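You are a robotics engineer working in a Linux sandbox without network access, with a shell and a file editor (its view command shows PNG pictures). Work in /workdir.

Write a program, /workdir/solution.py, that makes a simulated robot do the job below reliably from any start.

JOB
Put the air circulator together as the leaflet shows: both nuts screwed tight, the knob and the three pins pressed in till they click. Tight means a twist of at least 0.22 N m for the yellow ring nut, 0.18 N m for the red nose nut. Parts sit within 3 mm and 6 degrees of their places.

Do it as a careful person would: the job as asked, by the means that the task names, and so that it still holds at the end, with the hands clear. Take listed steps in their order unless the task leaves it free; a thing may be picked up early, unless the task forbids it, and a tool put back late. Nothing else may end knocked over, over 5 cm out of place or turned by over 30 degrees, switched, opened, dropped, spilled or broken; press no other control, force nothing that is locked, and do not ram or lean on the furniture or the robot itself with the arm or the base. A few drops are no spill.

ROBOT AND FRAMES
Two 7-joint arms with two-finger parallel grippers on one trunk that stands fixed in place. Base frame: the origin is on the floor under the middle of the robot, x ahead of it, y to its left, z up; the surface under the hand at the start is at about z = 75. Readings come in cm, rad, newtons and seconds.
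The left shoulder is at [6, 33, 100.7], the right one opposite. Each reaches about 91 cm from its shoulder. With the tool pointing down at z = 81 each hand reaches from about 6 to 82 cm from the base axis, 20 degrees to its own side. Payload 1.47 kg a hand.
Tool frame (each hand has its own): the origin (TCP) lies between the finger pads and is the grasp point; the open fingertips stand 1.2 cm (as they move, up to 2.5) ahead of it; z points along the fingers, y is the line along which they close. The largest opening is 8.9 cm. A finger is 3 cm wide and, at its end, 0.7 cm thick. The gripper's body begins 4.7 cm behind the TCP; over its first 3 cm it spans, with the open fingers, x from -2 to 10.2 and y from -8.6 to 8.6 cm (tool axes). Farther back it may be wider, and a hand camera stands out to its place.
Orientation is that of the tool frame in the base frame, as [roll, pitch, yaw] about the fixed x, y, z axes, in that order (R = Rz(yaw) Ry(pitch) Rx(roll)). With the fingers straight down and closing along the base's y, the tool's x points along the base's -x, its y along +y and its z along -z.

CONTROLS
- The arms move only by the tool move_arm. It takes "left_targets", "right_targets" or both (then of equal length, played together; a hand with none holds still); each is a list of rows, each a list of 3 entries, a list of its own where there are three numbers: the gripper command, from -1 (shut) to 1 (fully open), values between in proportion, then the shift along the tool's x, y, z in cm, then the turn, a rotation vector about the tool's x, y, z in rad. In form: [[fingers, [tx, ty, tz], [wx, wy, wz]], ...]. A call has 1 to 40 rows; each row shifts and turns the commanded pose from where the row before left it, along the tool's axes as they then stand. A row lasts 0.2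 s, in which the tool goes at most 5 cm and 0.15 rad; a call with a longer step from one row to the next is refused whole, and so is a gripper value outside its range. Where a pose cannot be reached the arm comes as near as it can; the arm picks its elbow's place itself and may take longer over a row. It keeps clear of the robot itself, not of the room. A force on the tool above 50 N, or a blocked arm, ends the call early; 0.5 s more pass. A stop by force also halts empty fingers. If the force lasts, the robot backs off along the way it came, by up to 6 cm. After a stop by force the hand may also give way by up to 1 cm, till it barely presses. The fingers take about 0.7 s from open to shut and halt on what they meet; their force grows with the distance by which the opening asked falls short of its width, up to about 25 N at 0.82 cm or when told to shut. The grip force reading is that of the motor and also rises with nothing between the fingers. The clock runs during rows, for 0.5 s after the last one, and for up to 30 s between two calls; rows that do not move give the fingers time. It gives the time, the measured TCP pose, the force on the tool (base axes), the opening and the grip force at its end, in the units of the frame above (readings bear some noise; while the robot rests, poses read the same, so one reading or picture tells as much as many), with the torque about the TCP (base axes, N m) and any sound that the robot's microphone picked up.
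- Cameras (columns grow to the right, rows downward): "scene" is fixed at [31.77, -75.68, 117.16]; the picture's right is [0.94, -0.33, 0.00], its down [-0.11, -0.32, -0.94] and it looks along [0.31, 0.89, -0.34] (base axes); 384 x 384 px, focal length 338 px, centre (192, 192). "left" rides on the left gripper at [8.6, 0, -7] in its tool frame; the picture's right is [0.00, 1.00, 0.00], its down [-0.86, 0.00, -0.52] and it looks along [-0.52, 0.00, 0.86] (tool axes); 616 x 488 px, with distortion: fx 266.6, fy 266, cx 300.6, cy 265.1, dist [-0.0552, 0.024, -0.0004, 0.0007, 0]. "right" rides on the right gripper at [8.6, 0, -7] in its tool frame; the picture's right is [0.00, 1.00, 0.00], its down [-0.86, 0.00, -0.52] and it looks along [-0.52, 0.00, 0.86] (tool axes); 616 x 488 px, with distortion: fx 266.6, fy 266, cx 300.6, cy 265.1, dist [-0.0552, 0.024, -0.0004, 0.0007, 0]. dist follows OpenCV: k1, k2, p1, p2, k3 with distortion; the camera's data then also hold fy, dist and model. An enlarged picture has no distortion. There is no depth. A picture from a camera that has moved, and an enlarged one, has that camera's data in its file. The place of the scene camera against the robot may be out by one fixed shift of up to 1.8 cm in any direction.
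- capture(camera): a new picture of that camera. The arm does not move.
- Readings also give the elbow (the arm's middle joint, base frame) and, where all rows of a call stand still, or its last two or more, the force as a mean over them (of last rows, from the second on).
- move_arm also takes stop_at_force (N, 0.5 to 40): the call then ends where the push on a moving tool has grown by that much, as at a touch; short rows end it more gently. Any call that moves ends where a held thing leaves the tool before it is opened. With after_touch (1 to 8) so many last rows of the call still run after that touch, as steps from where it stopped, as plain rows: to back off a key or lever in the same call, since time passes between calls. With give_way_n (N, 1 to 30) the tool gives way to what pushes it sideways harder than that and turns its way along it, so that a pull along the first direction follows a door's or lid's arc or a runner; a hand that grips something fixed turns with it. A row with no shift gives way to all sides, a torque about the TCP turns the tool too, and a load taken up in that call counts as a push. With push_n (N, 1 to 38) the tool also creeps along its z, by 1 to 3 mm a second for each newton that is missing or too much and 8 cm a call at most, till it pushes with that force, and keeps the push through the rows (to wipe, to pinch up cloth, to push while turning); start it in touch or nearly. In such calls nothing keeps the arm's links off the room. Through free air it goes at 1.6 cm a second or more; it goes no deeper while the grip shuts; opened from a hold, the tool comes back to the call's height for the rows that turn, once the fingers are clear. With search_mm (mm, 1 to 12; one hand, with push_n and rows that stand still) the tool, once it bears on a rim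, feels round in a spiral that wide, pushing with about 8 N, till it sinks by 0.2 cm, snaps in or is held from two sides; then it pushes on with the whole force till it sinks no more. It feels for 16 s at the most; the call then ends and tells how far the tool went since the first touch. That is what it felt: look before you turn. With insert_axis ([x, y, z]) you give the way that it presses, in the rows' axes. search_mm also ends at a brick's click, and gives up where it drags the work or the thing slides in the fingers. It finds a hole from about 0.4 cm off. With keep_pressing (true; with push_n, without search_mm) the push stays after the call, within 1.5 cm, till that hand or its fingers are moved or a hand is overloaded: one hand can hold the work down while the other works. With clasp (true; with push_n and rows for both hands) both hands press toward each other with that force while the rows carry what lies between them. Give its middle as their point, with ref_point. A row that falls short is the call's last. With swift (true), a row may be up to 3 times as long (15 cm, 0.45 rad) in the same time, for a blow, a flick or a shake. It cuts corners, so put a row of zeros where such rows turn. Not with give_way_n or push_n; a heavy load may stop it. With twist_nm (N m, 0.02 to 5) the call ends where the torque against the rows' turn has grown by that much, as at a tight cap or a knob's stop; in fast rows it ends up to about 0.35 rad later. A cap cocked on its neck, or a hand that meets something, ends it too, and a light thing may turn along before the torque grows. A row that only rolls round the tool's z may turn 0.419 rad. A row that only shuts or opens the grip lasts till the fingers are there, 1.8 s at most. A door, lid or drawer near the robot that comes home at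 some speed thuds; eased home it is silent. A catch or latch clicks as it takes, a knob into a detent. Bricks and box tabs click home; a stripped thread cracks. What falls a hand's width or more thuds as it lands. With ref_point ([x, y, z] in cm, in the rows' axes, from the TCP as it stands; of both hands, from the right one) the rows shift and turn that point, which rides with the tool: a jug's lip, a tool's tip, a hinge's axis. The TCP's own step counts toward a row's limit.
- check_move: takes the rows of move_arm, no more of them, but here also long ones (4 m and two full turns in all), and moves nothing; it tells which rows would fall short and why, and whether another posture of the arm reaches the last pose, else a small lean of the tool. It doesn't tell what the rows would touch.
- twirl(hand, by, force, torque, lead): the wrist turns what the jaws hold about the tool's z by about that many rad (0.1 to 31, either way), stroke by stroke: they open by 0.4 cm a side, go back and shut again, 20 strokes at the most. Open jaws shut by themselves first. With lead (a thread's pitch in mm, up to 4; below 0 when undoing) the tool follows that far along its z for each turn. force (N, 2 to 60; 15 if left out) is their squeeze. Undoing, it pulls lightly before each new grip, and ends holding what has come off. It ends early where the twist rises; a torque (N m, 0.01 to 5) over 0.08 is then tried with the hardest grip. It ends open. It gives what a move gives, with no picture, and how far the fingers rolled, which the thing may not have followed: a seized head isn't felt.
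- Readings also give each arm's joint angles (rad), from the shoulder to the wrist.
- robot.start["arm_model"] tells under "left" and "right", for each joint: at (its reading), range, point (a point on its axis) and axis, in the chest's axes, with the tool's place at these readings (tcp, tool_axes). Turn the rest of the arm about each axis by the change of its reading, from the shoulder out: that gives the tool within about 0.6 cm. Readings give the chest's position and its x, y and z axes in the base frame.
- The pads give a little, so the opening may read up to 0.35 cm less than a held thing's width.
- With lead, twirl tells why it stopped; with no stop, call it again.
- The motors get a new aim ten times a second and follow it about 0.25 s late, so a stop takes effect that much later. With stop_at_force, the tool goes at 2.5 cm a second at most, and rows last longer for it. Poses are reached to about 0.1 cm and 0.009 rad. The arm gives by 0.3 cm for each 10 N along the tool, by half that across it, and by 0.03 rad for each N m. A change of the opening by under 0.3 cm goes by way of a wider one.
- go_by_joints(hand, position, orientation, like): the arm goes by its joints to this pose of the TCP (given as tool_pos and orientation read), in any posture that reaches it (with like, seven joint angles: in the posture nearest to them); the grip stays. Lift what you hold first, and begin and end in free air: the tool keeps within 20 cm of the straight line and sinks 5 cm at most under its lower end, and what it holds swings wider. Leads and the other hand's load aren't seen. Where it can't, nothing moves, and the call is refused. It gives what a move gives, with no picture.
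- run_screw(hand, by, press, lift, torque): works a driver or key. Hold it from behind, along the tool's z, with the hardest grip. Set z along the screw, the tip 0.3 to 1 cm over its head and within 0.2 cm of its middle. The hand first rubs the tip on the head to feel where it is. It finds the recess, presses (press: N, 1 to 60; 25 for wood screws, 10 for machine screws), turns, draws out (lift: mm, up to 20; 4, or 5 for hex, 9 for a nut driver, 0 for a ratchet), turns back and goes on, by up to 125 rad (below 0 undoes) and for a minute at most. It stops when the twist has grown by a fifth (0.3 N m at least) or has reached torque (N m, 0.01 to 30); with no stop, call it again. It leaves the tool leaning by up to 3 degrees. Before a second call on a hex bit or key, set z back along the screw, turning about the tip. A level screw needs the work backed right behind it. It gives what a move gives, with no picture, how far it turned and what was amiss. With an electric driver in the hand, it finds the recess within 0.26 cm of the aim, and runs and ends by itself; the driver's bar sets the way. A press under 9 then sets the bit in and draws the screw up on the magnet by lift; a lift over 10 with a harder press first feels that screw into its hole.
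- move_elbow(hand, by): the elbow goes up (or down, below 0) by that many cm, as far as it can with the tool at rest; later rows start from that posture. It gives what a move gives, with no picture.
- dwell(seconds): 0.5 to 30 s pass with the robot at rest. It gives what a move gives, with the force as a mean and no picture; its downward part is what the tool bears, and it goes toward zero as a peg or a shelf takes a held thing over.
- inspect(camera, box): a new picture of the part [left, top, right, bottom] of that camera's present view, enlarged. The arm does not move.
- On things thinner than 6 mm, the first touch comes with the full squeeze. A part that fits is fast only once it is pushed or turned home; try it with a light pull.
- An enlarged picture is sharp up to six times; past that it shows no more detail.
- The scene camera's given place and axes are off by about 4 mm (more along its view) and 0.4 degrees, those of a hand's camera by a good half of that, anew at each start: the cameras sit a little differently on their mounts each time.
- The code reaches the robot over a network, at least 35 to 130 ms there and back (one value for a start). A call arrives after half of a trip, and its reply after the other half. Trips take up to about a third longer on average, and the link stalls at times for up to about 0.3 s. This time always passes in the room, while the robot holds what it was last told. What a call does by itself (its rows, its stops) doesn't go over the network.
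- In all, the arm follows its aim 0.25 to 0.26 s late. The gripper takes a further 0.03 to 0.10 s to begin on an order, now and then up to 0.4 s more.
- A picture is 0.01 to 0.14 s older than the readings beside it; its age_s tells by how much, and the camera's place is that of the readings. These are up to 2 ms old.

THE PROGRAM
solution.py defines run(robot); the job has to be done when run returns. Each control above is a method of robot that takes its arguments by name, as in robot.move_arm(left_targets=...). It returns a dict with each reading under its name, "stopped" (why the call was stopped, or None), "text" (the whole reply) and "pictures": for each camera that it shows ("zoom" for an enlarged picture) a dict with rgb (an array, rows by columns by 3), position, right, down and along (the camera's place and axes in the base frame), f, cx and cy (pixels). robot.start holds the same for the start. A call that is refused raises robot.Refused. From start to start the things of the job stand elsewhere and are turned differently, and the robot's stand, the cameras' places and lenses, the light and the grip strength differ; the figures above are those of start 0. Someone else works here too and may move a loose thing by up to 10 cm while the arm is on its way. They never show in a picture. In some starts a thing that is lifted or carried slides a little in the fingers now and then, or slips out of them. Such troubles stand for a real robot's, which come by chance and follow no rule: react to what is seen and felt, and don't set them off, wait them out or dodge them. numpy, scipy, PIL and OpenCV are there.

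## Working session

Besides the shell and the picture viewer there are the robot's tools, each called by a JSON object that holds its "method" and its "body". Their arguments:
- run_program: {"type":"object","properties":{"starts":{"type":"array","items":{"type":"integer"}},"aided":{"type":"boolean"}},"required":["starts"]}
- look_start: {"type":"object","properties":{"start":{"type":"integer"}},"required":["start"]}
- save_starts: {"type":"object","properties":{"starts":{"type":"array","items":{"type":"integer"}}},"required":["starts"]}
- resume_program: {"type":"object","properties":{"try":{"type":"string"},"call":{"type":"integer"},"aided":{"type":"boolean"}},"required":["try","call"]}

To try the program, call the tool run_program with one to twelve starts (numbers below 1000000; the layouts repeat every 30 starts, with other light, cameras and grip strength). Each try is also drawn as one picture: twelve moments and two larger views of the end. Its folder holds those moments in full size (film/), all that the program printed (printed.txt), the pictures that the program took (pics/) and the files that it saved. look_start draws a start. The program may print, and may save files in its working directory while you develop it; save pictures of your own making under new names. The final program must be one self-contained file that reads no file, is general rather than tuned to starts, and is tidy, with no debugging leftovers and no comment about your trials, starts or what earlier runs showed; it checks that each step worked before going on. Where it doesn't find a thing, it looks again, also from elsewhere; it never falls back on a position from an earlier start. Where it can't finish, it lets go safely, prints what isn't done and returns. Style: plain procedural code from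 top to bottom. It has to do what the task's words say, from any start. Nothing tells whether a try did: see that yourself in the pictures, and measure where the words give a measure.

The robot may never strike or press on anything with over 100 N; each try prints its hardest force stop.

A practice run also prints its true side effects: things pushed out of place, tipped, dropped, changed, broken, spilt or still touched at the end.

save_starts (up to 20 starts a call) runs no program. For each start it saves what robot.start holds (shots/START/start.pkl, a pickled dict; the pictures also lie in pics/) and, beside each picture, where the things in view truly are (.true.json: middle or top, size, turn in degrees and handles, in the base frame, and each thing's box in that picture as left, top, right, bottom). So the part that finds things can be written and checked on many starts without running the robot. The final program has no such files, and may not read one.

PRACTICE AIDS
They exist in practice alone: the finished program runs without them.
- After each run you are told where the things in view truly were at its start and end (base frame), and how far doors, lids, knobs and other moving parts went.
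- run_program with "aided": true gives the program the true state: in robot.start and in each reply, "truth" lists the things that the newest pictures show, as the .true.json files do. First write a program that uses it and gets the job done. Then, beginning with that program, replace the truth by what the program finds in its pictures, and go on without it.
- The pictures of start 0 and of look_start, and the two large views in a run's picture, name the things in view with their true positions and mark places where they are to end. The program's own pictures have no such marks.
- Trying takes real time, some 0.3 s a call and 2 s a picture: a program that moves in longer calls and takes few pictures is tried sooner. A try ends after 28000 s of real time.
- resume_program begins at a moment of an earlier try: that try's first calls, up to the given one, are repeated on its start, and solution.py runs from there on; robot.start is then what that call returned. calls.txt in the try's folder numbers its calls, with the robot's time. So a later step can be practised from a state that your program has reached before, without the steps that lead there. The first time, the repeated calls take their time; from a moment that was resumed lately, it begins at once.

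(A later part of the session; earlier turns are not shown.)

{"method": "run_program", "body": {"starts": [74,76,77,78,79,90,91,92,93,96,97,99], "aided": true}}

```text
start 74: the program ran to its end; ended at 1102 s after 424 calls; force stops 0; side effects: none; picture: runs/035_start74/film.png
truly, at the start (base frame, cm): air circulator base middle [63.6, 11.0, 83.6], turned -90.0 degrees; white rear guard middle [71.4, 41.0, 78.2], turned -90.0 degrees; blue impeller middle [54.8, 29.9, 77.4], turned -90.0 degrees; black front guard middle [71.7, -19.0, 78.6], turned -90.0 degrees; grey speed knob middle [51.5, -34.8, 75.9], turned -171.0 degrees; yellow ring nut middle [50.6, 41.9, 76.6], turned 140.0 degrees; red nose nut middle [57.1, -11.7, 76.9], turned 23.0 degrees; orange push pin middle [54.5, -29.7, 77.2], turned 143.0 degrees; orange push pin middle [47.6, 7.1, 77.2], turned 13.0 degrees; orange push pin middle [62.4, -2.6, 77.2], turned -79.0 degrees; green work board middle [63.0, 11.0, 76.0], turned -90.0 degrees
truly, at the end (base frame, cm): air circulator base middle [63.7, 11.0, 83.6], turned -90.0 degrees; white rear guard middle [67.1, 11.0, 87.2], turned -90.0 degrees; blue impeller middle [66.4, 11.0, 88.6], turned -93.0 degrees; black front guard middle [67.1, 11.0, 91.8], turned -89.0 degrees; grey speed knob middle [53.9, 10.9, 78.8], turned -121.0 degrees; yellow ring nut middle [66.1, 11.0, 85.9], turned 156.0 degrees; red nose nut middle [66.1, 11.0, 91.1], turned 47.0 degrees; orange push pin middle [76.2, 11.0, 90.0], turned -168.0 degrees; orange push pin middle [61.0, 19.7, 90.0], turned -7.0 degrees; orange push pin middle [85.3, -12.6, 75.8], turned 141.0 degrees; base tier left door middle [59.6, 58.8, 87.1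], turned to 0.0 degrees (shut 0.0, open 150.0); base tier front snap bead middle [70.5, 59.2, 96.7], slid to 0.0 (shut 0.0, open 0.4); base tier left side panel middle [46.9, 78.8, 87.2], turned to 90.0 degrees (shut 0.0, open 90.0)
truly, parts that move: base tier left door turns from 0 (shut) to 150 (open) degrees: 0 at the start, 0 to 0 on the way, 0 at the end; base tier front snap bead slides from 0 (shut) to 4 (open) mm: 0 at the start, 0 to 0 on the way, 0 at the end; base tier left side panel turns from 0 (shut) to 90 (open) degrees: 90 at the start, 90 to 90 on the way, 90 at the end; base tier door frame turns from 0 (shut) to 90 (open) degrees: 90 at the start, 90 to 90 on the way, 90 at the end; base tier right door turns from 0 (shut) to 150 (open) degrees: 0 at the start, 0 to 0 on the way, 0 at the end
===== knob ok R+0 x2
===== pin ok L+0 x2
===== pin ok L+22 x2
REFUSED go_by_joints refused: it found no way there; nothing moved
===== pin FAILED L+22 x48
Not fitted: pin

start 76: the program ran to its end; ended at 1244 s after 441 calls; force stops 0; side effects: none; picture: runs/035_start76/film.png
truly, at the start (base frame, cm): air circulator base middle [64.0, -8.2, 83.6], turned -90.0 degrees; white rear guard middle [71.7, 21.8, 78.2], turned -90.0 degrees; blue impeller middle [55.1, 10.7, 77.4], turned -90.0 degrees; black front guard middle [69.7, -47.1, 78.6], turned 180.0 degrees; grey speed knob middle [44.4, -48.1, 76.8], turned 61.0 degrees; yellow ring nut middle [56.8, 24.3, 76.6], turned -75.0 degrees; red nose nut middle [50.1, -47.6, 76.9], turned 69.0 degrees; orange push pin middle [45.4, -37.5, 77.2], turned 89.0 degrees; orange push pin middle [46.9, -25.2, 77.2], turned 92.0 degrees; orange push pin middle [61.6, -23.6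, 77.2], turned -57.0 degrees; green work board middle [63.4, -8.2, 76.0], turned -90.0 degrees
truly, at the end (base frame, cm): air circulator base middle [64.0, -8.3, 83.6], turned -90.0 degrees; white rear guard middle [67.4, -8.3, 87.2], turned -90.0 degrees; blue impeller middle [66.7, -8.3, 88.6], turned -119.0 degrees; black front guard middle [67.4, -8.3, 91.8], turned -89.0 degrees; grey speed knob middle [54.2, -8.3, 78.8], turned 104.0 degrees; yellow ring nut middle [66.4, -8.3, 85.9], turned -158.0 degrees; red nose nut middle [66.4, -8.3, 91.1], turned 66.0 degrees; orange push pin middle [76.5, -8.2, 90.0], turned 110.0 degrees; orange push pin middle [59.1, 2.6, 76.7], turned 86.0 degrees; orange push pin middle [61.3, 0.4, 90.0], turned 112.0 degrees; base tier left snap bead middle [47.8, 58.9, 96.7], slid to 0.0 (shut 0.0, open 0.4); base tier left side panel middle [47.7, 58.9, 87.2], turned to 90.0 degrees (shut 0.0, open 90.0); base tier left door middle [60.5, 38.9, 87.1], turned to 0.0 degrees (shut 0.0, open 150.0); base tier front snap bead middle [71.4, 39.3, 96.7], slid to 0.0 (shut 0.0, open 0.4); base tier door frame middle [71.4, 39.1, 84.6], turned to 90.0 degrees (shut 0.0, open 90.0)
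truly, parts that move: base tier left side panel turns from 0 (shut) to 90 (open) degrees: 90 at the start, 90 to 90 on the way, 90 at the end; base tier left door turns from 0 (shut) to 150 (open) degrees: 0 at the start, 0 to 0 on the way, 0 at the end; base tier front snap bead slides from 0 (shut) to 4 (open) mm: 0 at the start, 0 to 0 on the way, 0 at the end; base tier door frame turns from 0 (shut) to 90 (open) degrees: 90 at the start, 90 to 90 on the way, 90 at the end; base tier right door turns from 0 (shut) to 150 (open) degrees: 0 at the start, 0 to 0 on the way, 0 at the end; base tier left snap bead slides from 0 (shut) to 4 (open) mm: 0 at the start, 0 to 0 on the way, 0 at the end
===== pin ok R+0 x20
===== pin ok R+22 x2
REFUSED go_by_joints refused: it found no way there; nothing moved
===== pin FAILED R-95 x39
Not fitted: pin

start 77: the program ran to its end; ended at 1262 s after 504 calls; force stops 0; side effects: none; picture: runs/035_start77/film.png
truly, at the start (base frame, cm): air circulator base middle [64.6, 11.0, 83.6], turned -90.0 degrees; white rear guard middle [72.5, 41.0, 78.2], turned -90.0 degrees; blue impeller middle [55.8, 30.0, 77.4], turned -90.0 degrees; black front guard middle [72.7, -14.7, 78.6], turned 175.0 degrees; grey speed knob middle [51.0, -4.0, 76.8], turned 166.0 degrees; yellow ring nut middle [46.8, 48.6, 76.6], turned 135.0 degrees; red nose nut middle [50.0, -17.9, 76.9], turned 148.0 degrees; orange push pin middle [46.5, 11.6, 77.2], turned 139.0 degrees; orange push pin middle [46.0, -4.7, 77.2], turned -21.0 degrees; orange push pin middle [52.9, -32.8, 77.2], turned -7.0 degrees; green work board middle [64.0, 11.0, 76.0], turned -90.0 degrees
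truly, at the end (base frame, cm): air circulator base middle [64.6, 11.0, 83.6], turned -90.0 degrees; white rear guard middle [68.1, 11.0, 87.2], turned -90.0 degrees; blue impeller middle [67.4, 10.9, 88.6], turned -107.0 degrees; black front guard middle [66.5, 10.1, 91.8], turned 150.0 degrees; grey speed knob middle [54.8, 11.0, 78.8], turned 140.0 degrees; yellow ring nut middle [67.0, 11.0, 85.9], turned 88.0 degrees; red nose nut middle [67.0, 11.0, 91.1], turned 119.0 degrees; orange push pin middle [62.1, 19.8, 90.0], turned 124.0 degrees; orange push pin middle [62.0, 2.2, 90.0], turned -1.0 degrees; orange push pin middle [77.2, 10.9, 90.0], turned -97.0 degrees; base tier left door middle [58.6, 58.7, 87.1], turned to 0.0 degrees (shut 0.0, open 150.0); base tier front snap bead middle [69.5, 58.9, 96.7], slid to 0.0 (shut 0.0, open 0.4); base tier left side panel middle [46.0, 78.8, 87.2], turned to 90.0 degrees (shut 0.0, open 90.0); base tier door frame middle [69.5, 58.7, 84.6], turned to 90.0 degrees (shut 0.0, open 90.0)
truly, parts that move: base tier left door turns from 0 (shut) to 150 (open) degrees: 0 at the start, 0 to 0 on the way, 0 at the end; base tier front snap bead slides from 0 (shut) to 4 (open) mm: 0 at the start, 0 to 0 on the way, 0 at the end; base tier left side panel turns from 0 (shut) to 90 (open) degrees: 90 at the start, 90 to 90 on the way, 90 at the end; base tier door frame turns from 0 (shut) to 90 (open) degrees: 90 at the start, 90 to 90 on the way, 90 at the end; base tier right door turns from 0 (shut) to 150 (open) degrees: 0 at the start, 0 to 0 on the way, 0 at the end
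===== pin ok L+0 x2
===== pin ok L-45 x2
REFUSED go_by_joints refused: it found no way there; nothing moved
===== pin ok L+22 x10
The air circulator is assembled.

start 78: the program ran to its end; ended at 1964 s after 760 calls; force stops 0; side effects: guard pin on the floor; picture: runs/035_start78/film.png
truly, at the start (base frame, cm): air circulator base middle [64.6, 1.0, 83.6], turned -90.0 degrees; white rear guard middle [72.5, 31.0, 78.2], turned -90.0 degrees; blue impeller middle [53.4, 37.8, 77.4], turned -94.0 degrees; black front guard middle [72.5, -29.0, 78.6], turned -90.0 degrees; grey speed knob middle [48.5, -18.2, 76.8], turned -146.0 degrees; yellow ring nut middle [68.3, 15.5, 76.6], turned 88.0 degrees; red nose nut middle [48.7, 8.8, 76.9], turned -8.0 degrees; orange push pin middle [51.0, -23.6, 77.2], turned -165.0 degrees; orange push pin middle [46.4, -39.7, 77.2], turned 72.0 degrees; orange push pin middle [59.4, -25.7, 77.2], turned 39.0 degrees; green work board middle [64.0, 1.0, 76.0], turned -90.0 degrees
truly, at the end (base frame, cm): air circulator base middle [63.4, 1.0, 83.6], turned -89.0 degrees; white rear guard middle [65.3, 0.1, 87.2], turned 151.0 degrees; blue impeller middle [66.0, 0.8, 88.6], turned -142.0 degrees; black front guard middle [66.9, 1.0, 91.8], turned -89.0 degrees; grey speed knob middle [53.6, 0.8, 78.8], turned -76.0 degrees; yellow ring nut middle [65.8, 1.1, 85.9], turned -60.0 degrees; red nose nut middle [65.8, 1.1, 91.1], turned 31.0 degrees; orange push pin middle [60.9, -7.8, 90.0], turned -23.0 degrees; orange push pin middle [60.7, 9.7, 90.0], turned 154.0 degrees; base tier left snap bead middle [46.2, 68.8, 96.7], slid to 0.0 (shut 0.0, open 0.4); base tier left door middle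 [58.6, 48.7, 87.1], turned to 0.0 degrees (shut 0.0, open 150.0); base tier left side panel middle [46.0, 68.8, 87.2], turned to 90.0 degrees (shut 0.0, open 90.0); base tier front snap bead middle [69.5, 48.9, 96.7], slid to 0.0 (shut 0.0, open 0.4); base tier door frame middle [69.5, 48.7, 84.6], turned to 90.0 degrees (shut 0.0, open 90.0)
truly, parts that move: base tier left door turns from 0 (shut) to 150 (open) degrees: 0 at the start, 0 to 0 on the way, 0 at the end; base tier left side panel turns from 0 (shut) to 90 (open) degrees: 90 at the start, 90 to 90 on the way, 90 at the end; base tier door frame turns from 0 (shut) to 90 (open) degrees: 90 at the start, 90 to 90 on the way, 90 at the end; base tier right door turns from 0 (shut) to 150 (open) degrees: 0 at the start, 0 to 0 on the way, 0 at the end; base tier front snap bead slides from 0 (shut) to 4 (open) mm: 0 at the start, 0 to 0 on the way, 0 at the end; base tier left snap bead slides from 0 (shut) to 4 (open) mm: 0 at the start, 0 to 0 on the way, 0 at the end
===== rear  ok L+0 x2
===== pin ok R+15 x2
===== pin ok R-25 x10
REFUSED go_by_joints refused: it found no way there; nothing moved
===== pin FAILED R-25 x0
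Not fitted: pin

start 79: the program ran to its end; ended at 1141 s after 428 calls; force stops 0; side effects: none; picture: runs/035_start79/film.png
truly, at the start (base frame, cm): air circulator base middle [59.6, 1.0, 83.6], turned -90.0 degrees; white rear guard middle [67.5, 31.0, 78.2], turned -90.0 degrees; blue impeller middle [50.8, 20.0, 77.4], turned -90.0 degrees; black front guard middle [74.7, -31.7, 78.6], turned 179.0 degrees; grey speed knob middle [43.8, -36.5, 76.8], turned 170.0 degrees; yellow ring nut middle [41.0, 41.4, 76.6], turned -10.0 degrees; red nose nut middle [41.5, -8.8, 76.9], turned 81.0 degrees; orange push pin middle [48.4, -21.7, 77.2], turned 133.0 degrees; orange push pin middle [44.9, -25.2, 77.2], turned 31.0 degrees; orange push pin middle [53.9, -26.1, 77.2], turned -5.0 degrees; green work board middle [59.0, 1.0, 76.0], turned -90.0 degrees; base tier left door middle [53.9, 48.8, 87.1], turned to 0.0 degrees (shut 0.0, open 150.0)
truly, at the end (base frame, cm): air circulator base middle [59.6, 1.0, 83.6], turned -90.0 degrees; white rear guard middle [61.5, 0.1, 87.2], turned 150.0 degrees; blue impeller middle [62.4, 1.0, 88.6], turned -99.0 degrees; black front guard middle [61.6, 0.0, 91.8], turned 150.0 degrees; grey speed knob middle [49.8, 0.9, 78.8], turned -140.0 degrees; yellow ring nut middle [62.0, 1.0, 85.9], turned 9.0 degrees; red nose nut middle [62.0, 1.0, 91.1], turned 82.0 degrees; orange push pin middle [63.2, 12.3, 76.7], turned -120.0 degrees; orange push pin middle [57.0, 9.7, 90.0], turned 1.0 degrees; orange push pin middle [57.0, -7.8, 90.0], turned -55.0 degrees; base tier left door middle [53.9, 48.8, 87.1], turned to 0.0 degrees (shut 0.0, open 150.0); base tier left snap bead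 middle [42.1, 69.3, 96.7], slid to 0.0 (shut 0.0, open 0.4); base tier front snap bead middle [64.8, 48.7, 96.7], slid to 0.0 (shut 0.0, open 0.4); base tier left side panel middle [41.9, 69.3, 87.2], turned to 90.0 degrees (shut 0.0, open 90.0); base tier door frame middle [64.8, 48.5, 84.6], turned to 90.0 degrees (shut 0.0, open 90.0)
truly, parts that move: base tier left door turns from 0 (shut) to 150 (open) degrees: 0 at the start, 0 to 0 on the way, 0 at the end; base tier left side panel turns from 0 (shut) to 90 (open) degrees: 90 at the start, 90 to 90 on the way, 90 at the end; base tier door frame turns from 0 (shut) to 90 (open) degrees: 90 at the start, 90 to 90 on the way, 90 at the end; base tier right door turns from 0 (shut) to 150 (open) degrees: 0 at the start, 0 to 0 on the way, 0 at the end; base tier front snap bead slides from 0 (shut) to 4 (open) mm: 0 at the start, 0 to 0 on the way, 0 at the end; base tier left snap bead slides from 0 (shut) to 4 (open) mm: 0 at the start, 0 to 0 on the way, 0 at the end
===== pin ok L+0 x20
===== pin ok R-45 x8
===== pin FAILED R-45 x48
Not fitted: pin

start 90: the program ran to its end; ended at 1797 s after 679 calls; force stops 0; side effects: guard pin on the floor; picture: runs/035_start90/film.png
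truly, at the start (base frame, cm): air circulator base middle [64.6, 11.0, 83.6], turned -90.0 degrees; white rear guard middle [72.3, 34.2, 78.2], turned -88.0 degrees; blue impeller middle [50.9, 34.2, 77.4], turned -71.0 degrees; black front guard middle [72.5, -19.0, 78.6], turned -90.0 degrees; grey speed knob middle [58.2, -13.4, 76.8], turned -72.0 degrees; yellow ring nut middle [47.8, 49.5, 76.6], turned -73.0 degrees; red nose nut middle [50.1, -18.0, 76.9], turned -70.0 degrees; orange push pin middle [48.8, -4.8, 77.2], turned 164.0 degrees; orange push pin middle [59.2, -30.7, 77.2], turned -127.0 degrees; orange push pin middle [57.5, -21.7, 77.2], turned -142.0 degrees; green work board middle [64.0, 11.0, 76.0], turned -90.0 degrees
truly, at the end (base frame, cm): air circulator base middle [64.6, 11.0, 83.6], turned -90.0 degrees; white rear guard middle [68.1, 11.0, 87.2], turned -90.0 degrees; blue impeller middle [67.2, 11.3, 88.6], turned -37.0 degrees; black front guard middle [68.2, 11.0, 91.8], turned -90.0 degrees; grey speed knob middle [54.8, 11.0, 78.8], turned -11.0 degrees; yellow ring nut middle [67.0, 11.0, 85.9], turned 162.0 degrees; red nose nut middle [67.0, 11.0, 91.1], turned -94.0 degrees; orange push pin middle [62.1, 2.2, 90.0], turned 106.0 degrees; orange push pin middle [62.0, 19.7, 90.0], turned -13.0 degrees; base tier left door middle [58.6, 58.7, 87.1], turned to 0.0 degrees (shut 0.0, open 150.0); base tier front snap bead middle [69.5, 58.9, 96.7], slid to 0.0 (shut 0.0, open 0.4); base tier left side panel middle [46.0, 78.8, 87.2], turned to 90.0 degrees (shut 0.0, open 90.0); base tier door frame middle [69.5, 58.7, 84.6], turned to 90.0 degrees (shut 0.0, open 90.0)
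truly, parts that move: base tier left door turns from 0 (shut) to 150 (open) degrees: 0 at the start, 0 to 0 on the way, 0 at the end; base tier left side panel turns from 0 (shut) to 90 (open) degrees: 90 at the start, 90 to 90 on the way, 90 at the end; base tier door frame turns from 0 (shut) to 90 (open) degrees: 90 at the start, 90 to 90 on the way, 90 at the end; base tier right door turns from 0 (shut) to 150 (open) degrees: 0 at the start, 0 to 0 on the way, 0 at the end; base tier front snap bead slides from 0 (shut) to 4 (open) mm: 0 at the start, 0 to 0 on the way, 0 at the end
===== ring  ok L+15 x2
===== impel ok L+0 x2
===== pin ok L+15 x2
===== pin ok L+0 x12
REFUSED go_by_joints refused: it found no way there; nothing moved
===== pin FAILED L+0 x48
Not fitted: pin

start 91: the program ran to its end; ended at 1309 s after 454 calls; force stops 0; side effects: none; picture: runs/035_start91/film.png
truly, at the start (base frame, cm): air circulator base middle [64.6, 6.0, 83.6], turned -90.0 degrees; white rear guard middle [72.5, 36.0, 78.2], turned -90.0 degrees; blue impeller middle [55.8, 25.0, 77.4], turned -90.0 degrees; black front guard middle [69.2, -23.2, 78.6], turned -86.0 degrees; grey speed knob middle [49.6, -35.7, 76.8], turned 95.0 degrees; yellow ring nut middle [45.4, 39.2, 76.6], turned -124.0 degrees; red nose nut middle [61.6, -39.3, 76.4], turned 169.0 degrees; orange push pin middle [63.0, -7.9, 77.2], turned -137.0 degrees; orange push pin middle [50.0, -5.0, 77.2], turned 79.0 degrees; orange push pin middle [49.0, -9.3, 77.2], turned -54.0 degrees; green work board middle [64.0, 6.0, 76.0], turned -90.0 degrees
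truly, at the end (base frame, cm): air circulator base middle [64.6, 6.0, 83.6], turned -90.0 degrees; white rear guard middle [68.1, 6.0, 87.2], turned -90.0 degrees; blue impeller middle [67.4, 5.9, 88.6], turned -109.0 degrees; black front guard middle [68.1, 6.0, 91.8], turned -90.0 degrees; grey speed knob middle [54.8, 6.0, 78.8], turned 108.0 degrees; yellow ring nut middle [67.0, 6.0, 85.9], turned -152.0 degrees; red nose nut middle [67.0, 6.0, 91.1], turned -82.0 degrees; orange push pin middle [62.1, -2.8, 90.0], turned -92.0 degrees; orange push pin middle [58.5, 13.7, 76.7], turned 23.0 degrees; orange push pin middle [62.0, 14.7, 90.0], turned -64.0 degrees; base tier left door middle [59.4, 53.1, 87.1], turned to 0.0 degrees (shut 0.0, open 150.0); base tier left snap bead middle [47.1, 73.3, 96.7], slid to 0.0 (shut 0.0, open 0.4); base tier front snap bead middle [70.3, 53.3, 96.7], slid to 0.0 (shut 0.0, open 0.4); base tier left side panel middle [47.0, 73.3, 87.2], turned to 90.0 degrees (shut 0.0, open 90.0); base tier door frame middle [70.3, 53.1, 84.6], turned to 90.0 degrees (shut 0.0, open 90.0)
truly, parts that move: base tier left door turns from 0 (shut) to 150 (open) degrees: 0 at the start, 0 to 0 on the way, 0 at the end; base tier left side panel turns from 0 (shut) to 90 (open) degrees: 90 at the start, 90 to 90 on the way, 90 at the end; base tier door frame turns from 0 (shut) to 90 (open) degrees: 90 at the start, 90 to 90 on the way, 90 at the end; base tier right door turns from 0 (shut) to 150 (open) degrees: 0 at the start, 0 to 0 on the way, 0 at the end; base tier front snap bead slides from 0 (shut) to 4 (open) mm: 0 at the start, 0 to 0 on the way, 0 at the end; base tier left snap bead slides from 0 (shut) to 4 (open) mm: 0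 at the start, 0 to 0 on the way, 0 at the end
REFUSED go_by_joints refused: it found no way there; nothing moved
REFUSED go_by_joints refused: it found no way there; nothing moved
===== pin ok L+0 x20
===== pin ok R+0 x8
===== pin FAILED R+0 x48
Not fitted: pin

start 92: the program ran to its end; ended at 1385 s after 477 calls; force stops 0; side effects: none; picture: runs/035_start92/film.png
truly, at the start (base frame, cm): air circulator base middle [69.6, 11.0, 83.6], turned -90.0 degrees; white rear guard middle [77.5, 41.0, 78.2], turned -90.0 degrees; blue impeller middle [60.8, 30.0, 77.4], turned -90.0 degrees; black front guard middle [76.6, -22.3, 78.6], turned 85.0 degrees; grey speed knob middle [52.3, -4.2, 76.8], turned -34.0 degrees; yellow ring nut middle [59.9, 43.2, 76.6], turned 6.0 degrees; red nose nut middle [62.6, -4.5, 76.9], turned 103.0 degrees; orange push pin middle [51.8, 1.3, 77.2], turned 11.0 degrees; orange push pin middle [51.4, 11.1, 77.2], turned -116.0 degrees; orange push pin middle [60.1, -30.9, 77.2], turned 37.0 degrees; green work board middle [69.0, 11.0, 76.0], turned -90.0 degrees
truly, at the end (base frame, cm): air circulator base middle [67.5, 11.0, 83.6], turned -89.0 degrees; white rear guard middle [70.9, 11.0, 87.2], turned -89.0 degrees; blue impeller middle [70.2, 11.1, 88.6], turned -76.0 degrees; black front guard middle [69.3, 10.1, 91.8], turned 151.0 degrees; grey speed knob middle [57.7, 10.9, 78.8], turned -17.0 degrees; yellow ring nut middle [69.9, 11.1, 85.9], turned -65.0 degrees; red nose nut middle [69.9, 11.1, 91.1], turned 50.0 degrees; orange push pin middle [64.7, 19.7, 90.0], turned -9.0 degrees; orange push pin middle [59.7, 17.0, 76.7], turned -35.0 degrees; orange push pin middle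 [65.0, 2.2, 90.0], turned -73.0 degrees; base tier left door middle [64.2, 58.0, 87.1], turned to 0.0 degrees (shut 0.0, open 150.0); base tier front snap bead middle [75.1, 58.2, 96.7], slid to 0.0 (shut 0.0, open 0.4); base tier left side panel middle [51.9, 78.3, 87.2], turned to 90.0 degrees (shut 0.0, open 90.0)
truly, parts that move: base tier left door turns from 0 (shut) to 150 (open) degrees: 0 at the start, 0 to 0 on the way, 0 at the end; base tier left side panel turns from 0 (shut) to 90 (open) degrees: 90 at the start, 90 to 90 on the way, 90 at the end; base tier door frame turns from 0 (shut) to 90 (open) degrees: 90 at the start, 90 to 90 on the way, 90 at the end; base tier front snap bead slides from 0 (shut) to 4 (open) mm: 0 at the start, 0 to 0 on the way, 0 at the end; base tier right door turns from 0 (shut) to 150 (open) degrees: 0 at the start, 0 to 0 on the way, 0 at the end
REFUSED go_by_joints refused: it found no way there; nothing moved
===== pin ok L+0 x2
===== pin ok R+46 x22
REFUSED go_by_joints refused: it found no way there; nothing moved
===== pin FAILED R+46 x48
Not fitted: pin

start 93: the program ran to its end; ended at 1344 s after 482 calls; force stops 0; side effects: none; picture: runs/035_start93/film.png
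truly, at the start (base frame, cm): air circulator base middle [64.6, 1.0, 83.6], turned -90.0 degrees; white rear guard middle [72.5, 31.0, 78.2], turned -90.0 degrees; blue impeller middle [55.8, 20.0, 77.4], turned -90.0 degrees; black front guard middle [78.2, -36.1, 78.6], turned -107.0 degrees; grey speed knob middle [47.4, -1.9, 76.8], turned 144.0 degrees; yellow ring nut middle [50.4, 40.2, 76.6], turned 165.0 degrees; red nose nut middle [50.2, -21.4, 76.9], turned -122.0 degrees; orange push pin middle [61.2, -15.1, 77.2], turned 15.0 degrees; orange push pin middle [61.6, -41.2, 77.2], turned -156.0 degrees; orange push pin middle [51.3, -34.7, 77.2], turned -128.0 degrees; green work board middle [64.0, 1.0, 76.0], turned -90.0 degrees
truly, at the end (base frame, cm): air circulator base middle [63.3, 1.4, 83.6], turned -91.0 degrees; white rear guard middle [66.8, 1.3, 87.2], turned -91.0 degrees; blue impeller middle [65.8, 1.7, 88.6], turned -10.0 degrees; black front guard middle [67.0, 1.4, 91.8], turned -90.0 degrees; grey speed knob middle [53.5, 1.4, 78.8], turned 146.0 degrees; yellow ring nut middle [65.7, 1.3, 85.9], turned 150.0 degrees; red nose nut middle [65.7, 1.3, 91.1], turned -101.0 degrees; orange push pin middle [60.9, 10.1, 90.0], turned -45.0 degrees; orange push pin middle [57.5, -7.4, 76.7], turned -134.0 degrees; orange push pin middle [55.7, -4.0, 76.7], turned 4.0 degrees; base tier left snap bead middle [47.6, 68.1, 96.7], slid to 0.0 (shut 0.0, open 0.4); base tier left door middle [60.3, 48.2, 87.1], turned to 0.0 degrees (shut 0.0, open 150.0); base tier left side panel middle [47.4, 68.1, 87.2], turned to 90.0 degrees (shut 0.0, open 90.0); base tier front snap bead middle [71.2, 48.6, 96.7], slid to 0.0 (shut 0.0, open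 0.4); base tier door frame middle [71.2, 48.4, 84.6], turned to 90.0 degrees (shut 0.0, open 90.0)
truly, parts that move: base tier left door turns from 0 (shut) to 150 (open) degrees: 0 at the start, 0 to 0 on the way, 0 at the end; base tier left side panel turns from 0 (shut) to 90 (open) degrees: 90 at the start, 90 to 90 on the way, 90 at the end; base tier front snap bead slides from 0 (shut) to 4 (open) mm: 0 at the start, 0 to 0 on the way, 0 at the end; base tier door frame turns from 0 (shut) to 90 (open) degrees: 90 at the start, 90 to 90 on the way, 90 at the end; base tier right door turns from 0 (shut) to 150 (open) degrees: 0 at the start, 0 to 0 on the way, 0 at the end; base tier left snap bead slides from 0 (shut) to 4 (open) mm: 0 at the start, 0 to 0 on the way, 0 at the end
===== knob ok L+0 x2
REFUSED go_by_joints refused: it found no way there; nothing moved
===== impel ok L+15 x2
REFUSED go_by_joints refused: it found no way there; nothing moved
===== pin ok R+22 x15
===== pin FAILED R+0 x43
GAVE UP
Not fitted: pin, pin

start 96: the program ran to its end; ended at 1813 s after 693 calls; force stops 0; side effects: guard pin on the floor; picture: runs/035_start96/film.png
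truly, at the start (base frame, cm): air circulator base middle [64.6, 1.0, 83.6], turned -90.0 degrees; white rear guard middle [72.5, 31.0, 78.2], turned -90.0 degrees; blue impeller middle [52.0, 20.1, 77.4], turned 89.0 degrees; black front guard middle [78.6, -36.9, 78.6], turned -117.0 degrees; grey speed knob middle [48.7, 7.0, 76.8], turned 16.0 degrees; yellow ring nut middle [54.6, 33.4, 76.6], turned -177.0 degrees; red nose nut middle [47.1, -10.6, 76.9], turned -106.0 degrees; orange push pin middle [58.9, -43.5, 76.3], turned -141.0 degrees; orange push pin middle [49.4, -17.7, 77.2], turned -43.0 degrees; orange push pin middle [52.0, -41.7, 77.2], turned 171.0 degrees; base tier left door middle [58.6, 48.7, 87.1], turned to 0.0 degrees (shut 0.0, open 150.0); green work board middle [64.0, 1.0, 76.0], turned -90.0 degrees; base tier front snap bead middle [69.5, 48.9, 96.7], slid to 0.0 (shut 0.0, open 0.4); base tier door frame middle [69.5, 48.7, 84.6], turned to 90.0 degrees (shut 0.0, open 90.0)
truly, at the end (base frame, cm): air circulator base middle [63.2, 1.1, 83.6], turned -90.0 degrees; white rear guard middle [66.7, 1.1, 87.2], turned -90.0 degrees; blue impeller middle [65.3, 1.1, 88.6], turned 82.0 degrees; black front guard middle [66.7, 1.1, 91.8], turned -89.0 degrees; grey speed knob middle [53.4, 1.0, 78.8], turned 27.0 degrees; yellow ring nut middle [65.6, 1.1, 85.9], turned -145.0 degrees; red nose nut middle [65.6, 1.1, 91.1], turned -104.0 degrees; orange push pin middle [60.6, -7.7, 90.1], turned 42.0 degrees; orange push pin middle [60.6, 9.8, 90.0], turned -162.0 degrees; base tier left door middle [56.4, 52.3, 87.1], turned to -0.0 degrees (shut 0.0, open 150.0); base tier front snap bead middle [67.3, 51.7, 96.7], slid to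 0.0 (shut 0.0, open 0.4); base tier left snap bead middle [45.7, 73.4, 96.7], slid to 0.0 (shut 0.0, open 0.4); base tier left side panel middle [45.5, 73.4, 87.2], turned to 90.0 degrees (shut 0.0, open 90.0); base tier door frame middle [67.2, 51.5, 84.6], turned to 90.0 degrees (shut 0.0, open 90.0)
truly, parts that move: base tier left door turns from 0 (shut) to 150 (open) degrees: 0 at the start, 0 to 0 on the way, -0 at the end; base tier front snap bead slides from 0 (shut) to 4 (open) mm: 0 at the start, 0 to 0 on the way, 0 at the end; base tier door frame turns from 0 (shut) to 90 (open) degrees: 90 at the start, 90 to 90 on the way, 90 at the end; base tier left side panel turns from 0 (shut) to 90 (open) degrees: 90 at the start, 90 to 90 on the way, 90 at the end; base tier right door turns from 0 (shut) to 150 (open) degrees: 0 at the start, 0 to 0 on the way, 0 at the end; base tier left snap bead slides from 0 (shut) to 4 (open) mm: 0 at the start, 0 to 0 on the way, 0 at the end
===== ring  ok L+0 x2
===== pin ok R+15 x2
REFUSED go_by_joints refused: it found no way there; nothing moved
===== pin ok R-45 x8
REFUSED go_by_joints refused: it found no way there; nothing moved
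===== pin FAILED R-45 x6
Not fitted: pin

start 97: the program ran to its end; ended at 1354 s after 514 calls; force stops 0; side effects: none; picture: runs/035_start97/film.png
truly, at the start (base frame, cm): air circulator base middle [64.1, 6.8, 83.6], turned -90.0 degrees; white rear guard middle [72.2, 36.7, 78.2], turned -90.0 degrees; blue impeller middle [55.4, 25.9, 77.4], turned -90.0 degrees; black front guard middle [71.8, -26.9, 78.6], turned -171.0 degrees; grey speed knob middle [46.0, -25.5, 76.8], turned -167.0 degrees; yellow ring nut middle [55.0, 37.9, 76.6], turned -36.0 degrees; red nose nut middle [63.9, -8.3, 76.9], turned 62.0 degrees; orange push pin middle [49.2, 0.9, 77.2], turned 4.0 degrees; orange push pin middle [53.3, -11.7, 77.2], turned 101.0 degrees; orange push pin middle [56.9, -18.5, 77.2], turned -120.0 degrees; green work board middle [63.5, 6.8, 76.0], turned -90.0 degrees
truly, at the end (base frame, cm): air circulator base middle [64.1, 6.8, 83.6], turned -90.0 degrees; white rear guard middle [67.5, 6.8, 87.2], turned -90.0 degrees; blue impeller middle [66.8, 6.8, 88.6], turned -98.0 degrees; black front guard middle [67.5, 6.7, 91.8], turned -90.0 degrees; grey speed knob middle [54.3, 6.9, 78.8], turned -129.0 degrees; yellow ring nut middle [66.5, 6.8, 85.9], turned -123.0 degrees; red nose nut middle [66.5, 6.8, 91.1], turned 39.0 degrees; orange push pin middle [76.6, 6.8, 90.0], turned 100.0 degrees; orange push pin middle [61.5, 15.5, 90.0], turned 88.0 degrees; orange push pin middle [61.4, -2.0, 90.0], turned 29.0 degrees; base tier left door middle [58.6, 53.7, 87.1], turned to 0.0 degrees (shut 0.0, open 150.0); base tier left snap bead middle [46.2, 73.8, 96.7], slid to 0.0 (shut 0.0, open 0.4); base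 tier front snap bead middle [69.5, 53.9, 96.7], slid to 0.0 (shut 0.0, open 0.4); base tier left side panel middle [46.0, 73.8, 87.2], turned to 90.0 degrees (shut 0.0, open 90.0); base tier door frame middle [69.5, 53.7, 84.6], turned to 90.0 degrees (shut 0.0, open 90.0)
truly, parts that move: base tier left door turns from 0 (shut) to 150 (open) degrees: 0 at the start, 0 to 0 on the way, 0 at the end; base tier front snap bead slides from 0 (shut) to 4 (open) mm: 0 at the start, 0 to 0 on the way, 0 at the end; base tier left side panel turns from 0 (shut) to 90 (open) degrees: 90 at the start, 90 to 90 on the way, 90 at the end; base tier door frame turns from 0 (shut) to 90 (open) degrees: 90 at the start, 90 to 90 on the way, 90 at the end; base tier right door turns from 0 (shut) to 150 (open) degrees: 0 at the start, 0 to 0 on the way, 0 at the end; base tier left snap bead slides from 0 (shut) to 4 (open) mm: 0 at the start, 0 to 0 on the way, 0 at the end
===== pin ok L+0 x2
REFUSED go_by_joints refused: it found no way there; nothing moved
===== pin ok R-45 x2
===== pin ok L+22 x13
The air circulator is assembled.

start 99: the program ran to its end; ended at 1332 s after 476 calls; force stops 0; side effects: none; picture: runs/035_start99/film.png
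truly, at the start (base frame, cm): air circulator base middle [59.3, 15.7, 83.6], turned -90.0 degrees; white rear guard middle [67.4, 45.7, 78.2], turned -90.0 degrees; blue impeller middle [50.7, 34.8, 77.4], turned -90.0 degrees; black front guard middle [63.3, -21.2, 78.6], turned 88.0 degrees; grey speed knob middle [44.3, -5.3, 76.8], turned 99.0 degrees; yellow ring nut middle [52.2, 54.1, 76.6], turned 61.0 degrees; red nose nut middle [48.3, -26.2, 76.9], turned 123.0 degrees; orange push pin middle [44.0, -25.1, 77.2], turned -72.0 degrees; orange push pin middle [45.5, -18.2, 77.2], turned 83.0 degrees; orange push pin middle [61.9, -4.4, 77.2], turned 64.0 degrees; green work board middle [58.7, 15.7, 76.0], turned -90.0 degrees
truly, at the end (base frame, cm): air circulator base middle [59.3, 15.7, 83.6], turned -90.0 degrees; white rear guard middle [61.2, 14.8, 87.2], turned 150.0 degrees; blue impeller middle [62.0, 15.6, 88.6], turned -109.0 degrees; black front guard middle [61.2, 14.8, 91.8], turned 150.0 degrees; grey speed knob middle [49.5, 15.7, 78.8], turned 106.0 degrees; yellow ring nut middle [61.7, 15.7, 85.9], turned 86.0 degrees; red nose nut middle [61.7, 15.7, 91.1], turned 63.0 degrees; orange push pin middle [57.0, 5.4, 76.7], turned 97.0 degrees; orange push pin middle [56.6, 24.4, 90.0], turned -15.0 degrees; orange push pin middle [56.8, 6.9, 90.0], turned 102.0 degrees; base tier left door middle [53.8, 62.8, 87.1], turned to 0.0 degrees (shut 0.0, open 150.0); base tier front snap bead middle [64.7, 63.2, 96.7], slid to 0.0 (shut 0.0, open 0.4); base tier door frame middle [64.7, 63.0, 84.6], turned to 90.0 degrees (shut 0.0, open 90.0)
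truly, parts that move: base tier left door turns from 0 (shut) to 150 (open) degrees: 0 at the start, 0 to 0 on the way, 0 at the end; base tier front snap bead slides from 0 (shut) to 4 (open) mm: 0 at the start, 0 to 0 on the way, 0 at the end; base tier door frame turns from 0 (shut) to 90 (open) degrees: 90 at the start, 90 to 90 on the way, 90 at the end; base tier right door turns from 0 (shut) to 150 (open) degrees: 0 at the start, 0 to 0 on the way, 0 at the end; base tier left side panel turns from 0 (shut) to 90 (open) degrees: 90 at the start, 90 to 90 on the way, 90 at the end
===== pin ok L-45 x6
===== pin ok R+0 x16
===== pin FAILED R+0 x48
Not fitted: pin
```

```bash
cd /workdir; for s in 74 76 77 78 79 90 91 92 93 96 97 99; do echo "## $s"; python3 - $s <<'EOF'
import sys,re
L=open('/workdir/runs/035_start%s/log.txt'%sys.argv[1]).read().split('\n')
k=next(i for i,l in enumerate(L) if '===== pin' in l); last=None; out=[]
for l in L[k:]:
    l=re.sub(r' +',' ',l).replace('[ ','[').replace(' ]',']'); t=' '.join(l.split()[2:])
    if 'HOOK DROP' in l: o='DROP'+re.sub(r'\.\d+','',t[13:])
    elif t.startswith('< find_part'): o='at'+re.sub(r'(\.\d)\d',r'\1',t[11:])
    elif t.startswith('plan pin') and 'NONE' not in t: o=t.split(' grip')[0][9:]+(' '+t.split('lean ')[1].replace('goal tilt ','t') if 'lean' in t else '')
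    elif t.startswith('< pick_up None'): o='PICKFAIL'
    elif t.startswith('< insert False') and 'DROP' not in (last or ''): o='INSFAIL'
    elif 'UNREACH' in t: o='U'
    elif 'left the tool' in t: o='SLIP'
    elif t.startswith('===== pin') and ('ok' in t or 'FAIL' in t): o=t.split()[2]+'\n'
    else: continue
    if o[:8]!=(last or '')[:8] or not o.startswith('at'): out.append(o)
    last=o
print(' '+' | '.join(out).replace('U | U','UU').replace('U | U','UU'))
EOF
done
```

```text
## 74
 at [47.7 7.1 75.9] | L+0 | DROP [61 19 94] [61 19 88] | L+0 | ok
 | at [62.2 -2.5 75.9] | L+30 | DROP [72 8 94] [76 11 88] | at [54.5 -29.5 75.9] | L+22 | ok
 | at [86.1 -11.6 75.7] | FAILED

## 76
 at [46.9 -25.0 75.9] | R+0 | DROP [60 -1 94] [61 0 88] | at [57.8 2.9 76.6] | at [57.6 3.0 76.6] | at [57.8 2.9 76.6] | at [61.4 -23.6 75.9] | R+0 | ok
 | at [45.3 -37.5 75.9] | R+22 | DROP [76 -8 93] [76 -8 88] | R+22 | ok
 | at [57.8 2.9 77.2] | R-95 16>5 t90 | PICKFAIL | at [57.8 2.9 76.6] | at [57.7 3.0 76.6] | at [57.8 2.9 76.6] | R-95 16>5 t90 | PICKFAIL | at [57.7 2.9 77.2] | R-95 16>5 t90 | PICKFAIL | at [57.8 2.6 76.6] | FAILED

## 77
 at [46.6 11.6 75.9] | L+0 | DROP [62 19 94] [62 19 88] | L+0 | ok
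 | at [46.0 -4.8 75.9] | L+22 | DROP [67 5 96] [77 10 88] | at [57.9 -14.1 76.6] | L-45 45>45 t0 | ok
 | at [52.9 -32.7 75.9] | L+30 | SLIP | DROP [62 -14 88] [77 10 88] | at [58.6 -21.1 78.5] | R+175 5>55 t120 | at [52.1 -6.3 76.6] | L-35 55>35 t0 | UUUUUU | at [46.3 8.9 76.6] | L-35 55>35 t0 | SLIP | at [51.6 -5.4 76.6] | R-35 55>35 t0 | at [51.9 -5.7 75.9] | L+22 | ok

## 78
 at [51.0 -23.4 75.9] | L+0 | DROP [56 -3 95] [60 9 88] | at [59.3 -25.9 75.9] | R+15 | ok
 | at [46.4 -39.9 75.9] | R+30 | SLIP | DROP [58 -23 84] [75 1 88] | at [56.2 -22.6 76.6] | L+125 35>35 t90 | at [51.2 -11.5 76.6] | R-25 65>25 t0 | ok
 | at None | FAILED

## 79
 at [48.4 -21.5 75.9] | L+0 | DROP [56 9 94] [56 9 88] | at [64.2 11.6 76.6] | at [44.9 -25.0 75.9] | L+0 | ok
 | at [64.3 11.5 76.6] | at [53.8 -26.2 75.9] | R+0 | DROP [55 -19 91] [57 -7 88] | at [54.2 -18.7 76.6] | R-45 45>45 t0 | ok
 | at [64.2 11.6 76.6] | at [64.3 11.6 76.6] | at [64.2 11.6 76.6] | at [64.3 11.7 76.6] | at [64.2 11.7 76.6] | FAILED

## 90
 at [48.7 -4.7 75.9] | L+0 | DROP [57 11 95] [61 19 88] | at [57.4 -21.6 75.9] | L+15 | ok
 | at [59.1 -30.6 75.9] | L+30 | PICKFAIL | at [62.6 -30.1 76.6] | R+96 5>5 t90 | SLIP | at [56.8 -18.5 74.7] | L+22 9>22 t0 | PICKFAIL | at [58.1 -18.4 75.5] | L+0 32>0 t0 | DROP [61. -1 92] [61 2 88] | at [53.0 1.4 78.5] | R-135 45>15 t120 | UUUUU | at [52.1 -6.3 76.6] | L-45 45>45 t0 | INSFAIL | at [51.4 -5.9 75.9] | L+0 | ok
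 | at [61.9 19.8 88.9] | at [62. 19.8 88.9] | at [63.1 18.8 87.4] | at [62.0 19.8 88.9] | at [61.9 19.8 88.8] | FAILED

## 91
 at [50.0 -5.0 75.9] | L+0 | DROP [55 5 95] [61 14 88] | at [58.0 14.8 76.6] | at [49.1 -9.4 75.9] | L+0 | ok
 | at [58.0 14.9 76.6] | at [62.8 -7.8 75.9] | R+22 | DROP [62 -2 94] [61 -2 88] | R+0 | ok
 | at [58.0 14.8 76.6] | FAILED

## 92
 at [51.3 11.0 75.9] | L+0 | DROP [61 17 94] [64 19 88] | at [51.8 1.3 75.9] | L+0 | ok
 | at [60.0 -30.7 75.9] | L+38 | DROP [67 -15 88] [79 11 88] | at [60.3 18.0 76.6] | at [71.2 -16.4 78.5] | L-135 45>15 t120 | at [57.2 -3.4 76.6] | R+46 44>46 t0 | ok
 | at [60.3 18.0 76.6] | FAILED

## 93
 at [61.2 -15.2 75.9] | L+22 | DROP [60 10 94] [60 10 88] | at [51.4 -34.9 75.9] | R+22 | SLIP | INSFAIL | at [55.8 -6.4 76.6] | at [55.7 -6.2 76.6] | at [61.5 -41.4 75.9] | R+22 | INSFAIL | ok
 | at [55.8 -6.3 76.6] | at [51.4 -12.5 75.9] | R+0 | DROP [58 -8 94] [60 -7 88] | at [55.9 -6.3 76.6] | at [55.8 -6.3 76.6] | at [58.4 -8.1 76.6] | FAILED

## 96
 at [49.2 -17.7 75.9] | L+0 | DROP [58 5 95] [60 9 88] | at [51.9 -41.6 75.9] | R+15 | ok
 | at [58.8 -44.1 75.1] | R+30 52>30 t0 | DROP [72 -6 95] [75 1 88] | at [82.7 -16.4 76.6] | at [82.6 -16.4 76.6] | R-45 45>45 t0 | ok
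 | at None | at [60.4 -7.6 88.7] | at None | FAILED

## 97
 at [49.3 1.0 75.9] | L+0 | DROP [57 11 95.] [61 15 88] | at [53.2 -11.5 75.9] | L+0 | ok
 | at [56.9 -18.2 75.9] | L+22 | DROP [69 -1 95] [76 6 88] | at [71.3 -10.6 76.6] | R-45 45>45 t0 | ok
 | at [50.7 14.9 76.6] | R-95 5>5 t90 | at [50.8 -6.6 76.6] | L-35 55>35 t0 | at [50.6 -6.6 75.9] | L+22 | DROP [69 2 96] [76 6 88] | at [73.2 -3.5 76.6] | UUUU | R+72 21>15 t90 | at [51. -6.5 76.6] | L-35 55>35 t0 | at [50.8 -7.0 75.9] | L+22 | ok

## 99
 at [45.6 -18.3 75.9] | L+0 | DROP [52 11 94] [56 24 88] | at [48.3 9.0 76.6] | L-95 5>5 t90 | at [46.0 -1.3 76.6] | L-45 45>45 t0 | ok
 | at [42.9 -21.9 76.6] | R+85 5>5 t90 | at [46.5 -1.9 76.6] | R+46 44>46 t0 | DROP [53 4 91] [56 6 88] | at [58.1 5.6 76.6] | at [61.8 -4.4 75.9] | R+0 | ok
 | at [58.1 5.5 76.6] | at [58.0 5.5 76.6] | at [58.1 5.5 76.6] | FAILED
```

```bash
cd /workdir; n=$(grep "UNREACH" runs/035_start77/log.txt | head -1 | awk '{print $1}'); W=250 dev/lg 035_start77 $((n-12)) $((n+16)) | grep -v "fit#" | sed -E 's/F \[[^]]*\] //; s/ \(1 is at the shoulder\)//g' | cut -c1-230 | head -50; echo; grep -h UNREACH runs/035_*/log.txt | sed -E 's/.*lean [0-9]+ //; s/[0-9.]+/N/g' | sort | uniq -c | sort -rn | head
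```

```text
 393 1029.5 move_ r 18 [42.52 -5.14 84.8] w 8.84 J0.5,0.0,0.2,2.5,-1.7,0.4,2.2 
 394 1029.5 < find_part [52.16 -6.32 76.69]
 394 1029.5 plan pin NONE
 394 1029.5 > move_aside pin [52.16 -6.32 76.69]
 395 1043.6 move_ r 19 [36.01 -41.89 108.14] w 8.84 J0.7,-1.6,-0.8,2.6,-0.7,1.2,-0.3 
 396 1045.5 go_by r 0 [35.97 -41.97 107.96] w 8.84 J-0.1,-1.0,-0.5,2.7,0.3,1.0,-1.1 
 397 1045.5 plan pin L-35 grip [-2.1 0. 3.] roll -0.1>-1.4 stretch 36>57 lean 55>35 goal tilt 0
 397 1045.5 > pick_up left pin [52.16 -6.32 76.69] [-2.1 0. 3.]
 398 1051.1 move_ l 22 [49.99 -4.15 82.26] w 3.36 J2.9,-1.0,-2.0,2.4,0.4,-0.9,-1.2 
 400 1052.1 move_ l 1 stop=5 [50.24 -4.33 82.25] w 3.36 J2.9,-1.0,-2.0,2.4,0.4,-0.9,-1.2 
 401 1054.3 move_ l 7 stop=5 [50.25 -4.1 78.74] w 3.36 J2.9,-1.1,-2.1,2.3,0.3,-0.9,-1.2 
 402 1055.2 move_ l 1 stop=5 [50.21 -4.36 78.85] w 3.36 J2.9,-1.1,-2.1,2.3,0.4,-0.9,-1.2 
 403 1056.2 move_ l 1 [50.25 -4.39 78.85] w 1.58 J2.9,-1.1,-2.1,2.3,0.4,-0.9,-1.2 
 404 1057.7 move_ l 4 stop=9 [50.24 -4.37 80.32] w 1.58 J2.9,-1.1,-2.0,2.4,0.4,-0.9,-1.2 
 404 1057.7 < pick_up [-0.09 0. 3.64]
 404 1057.7 > set_down left pin [-0.09 0. 3.64] [51.75 -5.75 75.9]
 405 1057.7 UNREACHABLE left [50.67 -7.62 79.33] roll -1.4 lean 35 left hand would fall short: row 7, 8, 9, 10, 11, 12, 13, 14, 15, 16, 17, 18, 19, 20 (row 7: joint 1 at its end; short by 0.2 cm
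 406 1057.7 UNREACHABLE left [50.22 -7.28 79.33] roll -1.6 lean 35 left hand would fall short: row 8, 9, 10, 11, 12, 13, 14, 15, 16, 17, 18, 19, 20 (row 8: joint 1 at its end; short by 0.2 cm an
 407 1057.7 UNREACHABLE left [49.88 -6.83 79.33] roll -1.9 lean 35 left hand would fall short: row 9, 10, 11, 12, 13, 14, 15, 16, 17, 18, 19, 20 (row 9: joint 1 at its end; short by 0.3 cm and 0
 408 1057.7 UNREACHABLE left [49.66 -6.31 79.33] roll -2.1 lean 35 left hand would fall short: row 10, 11, 12, 13, 14, 15, 16, 17, 18, 19, 20 (row 10: joint 1 at its end; short by 0.1 cm and 0.1
 409 1057.7 UNREACHABLE left [51.19 -7.84 79.33] roll -1.1 lean 35 left hand would fall short: row 7, 8, 9, 10, 11, 12, 13, 14, 15, 16, 17, 18, 19, 20 (row 7: joint 1 at its end; short by 0.3 cm
 410 1057.7 UNREACHABLE left [49.59 -5.75 79.33] roll -2.4 lean 35 left hand would fall short: row 11, 12, 13, 14, 15, 16, 17, 18, 19, 20 (row 11: joint 1, 7 at its end; short by 0.2 cm and 0.10
 411 1061.2 move_ l 24 [50.42 -5.4 85.93] w 1.58 J3.1,-1.3,-1.6,1.9,1.2,-1.3,-2.4 left SHORT: row 9 (row 9: joint 1 at its end; short by 0.1 cm and 0.052 rad)
 412 1062.2 move_ l 17 [50.5 -5.29 85.93] w 1.58 J3.1,-1.3,-1.6,1.9,1.2,-1.3,-2.4 left SHORT: row 2 (row 2: joint 1 at its end; short by 0.2 cm and 0.087 rad)
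 413 1067.3 move_ l 22 [35.93 41.98 108.23] w 1.58 J1.5,-1.6,-0.6,2.3,2.1,-1.5,-2.9 
 414 1067.3 REFUSED go_by_joints refused: it found no way there; nothing moved
 415 1070.7 move_ l 22 [44.32 13.57 97.19] w 1.58 J2.7,-1.0,-1.3,2.1,1.7,-1.7,-3.1 left SHORT: row 13 (row 13: joint 6, 7 at its end; short by 1.8 cm and 0.07 rad)
 416 1071.7 move_ l 12 [44.19 13.31 97.07] w 1.58 J2.7,-1.0,-1.4,2.1,1.7,-1.7,-3.1 left SHORT: row 2 (row 2: joint 6, 7 at its end; short by 2.2 cm and 0.087 rad)
 417 1073.0 move_ l 40 stop=5 [44.3 12.58 96.37] w 1.58 J2.8,-1.0,-1.4,2.1,1.7,-1.6,-3.1 left SHORT: row 3 (row 3: joint 6, 7 at its end; short by 0.5 cm and 0.017 rad)
 418 1074.0 move_ l 17 stop=5 [44.36 12.19 96.14] w 1.58 J2.8,-1.0,-1.4,2.1,1.7,-1.7,-3.1 left SHORT: row 2 (row 2: joint 6, 7 at its end; short by 0.6 cm and 0.017 rad)
 419 1075.3 move_ l 40 stop=5 [44.46 11.5 95.4] w 1.58 J2.8,-1.0,-1.4,2.0,1.7,-1.6,-3.1 left SHORT: row 3 (row 3: joint 6, 7 at its end; short by 0.5 cm and 0.017 rad)
 420 1076.4 move_ l 14 stop=5 [44.5 11.01 95.18] w 1.58 J2.9,-1.0,-1.5,2.0,1.7,-1.7,-3.1 left SHORT: row 2 (row 2: joint 6, 7 at its end; short by 0.5 cm and 0.017 rad)
 421 1077.7 move_ l 40 stop=5 [44.56 10.37 94.67] w 1.58 J2.9,-1.0,-1.5,2.0,1.7,-1.7,-3.1 left SHORT: row 3 (row 3: joint 6, 7 at its end; short by 0.7 cm and 0.035 rad)

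      4 right hand would fall short: row N, N (row N: the arm is stretched; short by N cm and N rad; another posture of the arm reaches the last pose
      2 left hand would fall short: row N, N, N, N, N, N, N, N, N, N, N, N, N, N (row N: joint N at its end (N is at the shoulder); short by N cm
      1 right hand would fall short: row N, N, N, N, N, N (row N: joint N at its end (N is at the shoulder); short by N cm and N rad; another postur
      1 right hand would fall short: row N, N, N, N, N, N (row N: joint N at its end (N is at the shoulder); short by N cm and N rad; another post
      1 right hand would fall short: row N, N, N, N, N (row N: joint N at its end (N is at the shoulder); short by N cm and N rad; another posture
      1 right hand would fall short: row N, N, N, N (row N: joint N at its end (N is at the shoulder); short by N cm and N rad; another posture of 
      1 right hand would fall short: row N, N, N (row N: joint N at its end (N is at the shoulder); short by N cm and N rad; another posture of the 
      1 left hand would fall short: row N, N, N, N, N, N, N, N, N, N, N, N, N (row N: joint N at its end (N is at the shoulder); short by N cm an
      1 left hand would fall short: row N, N, N, N, N, N, N, N, N, N, N, N (row N: joint N at its end (N is at the shoulder); short by N cm and N
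      1 left hand would fall short: row N, N, N, N, N, N, N, N, N, N, N (row N: joint N at its end (N is at the shoulder); short by N cm and N
```

```bash
cd /workdir; grep -n "STOP\|force\|blocked" runs/035_start96/log.txt | grep -v "stop=[23] \|push=\|twirl" | sed -E 's/ +/ /g' | cut -c1-220 | head; python3 - <<'EOF'
import re
for l in open('/workdir/runs/035_start96/log.txt'):
    m=re.search(r'F \[([^]]*)\]',l)
    if m and 'push=' not in l and 'twirl' not in l:
        f=[float(x) for x in m[1].split()]
        if max(map(abs,f))>6: print(re.sub(' +',' ',l)[:200].rstrip())
EOF
ls runs/035_start96/film | head -20
```

```text
00_0s.png
01_43s.png
02_81s.png
03_127s.png
04_182s.png
05_311s.png
06_522s.png
07_830s.png
08_1143s.png
09_1341s.png
10_1575s.png
11_1813s.png
```

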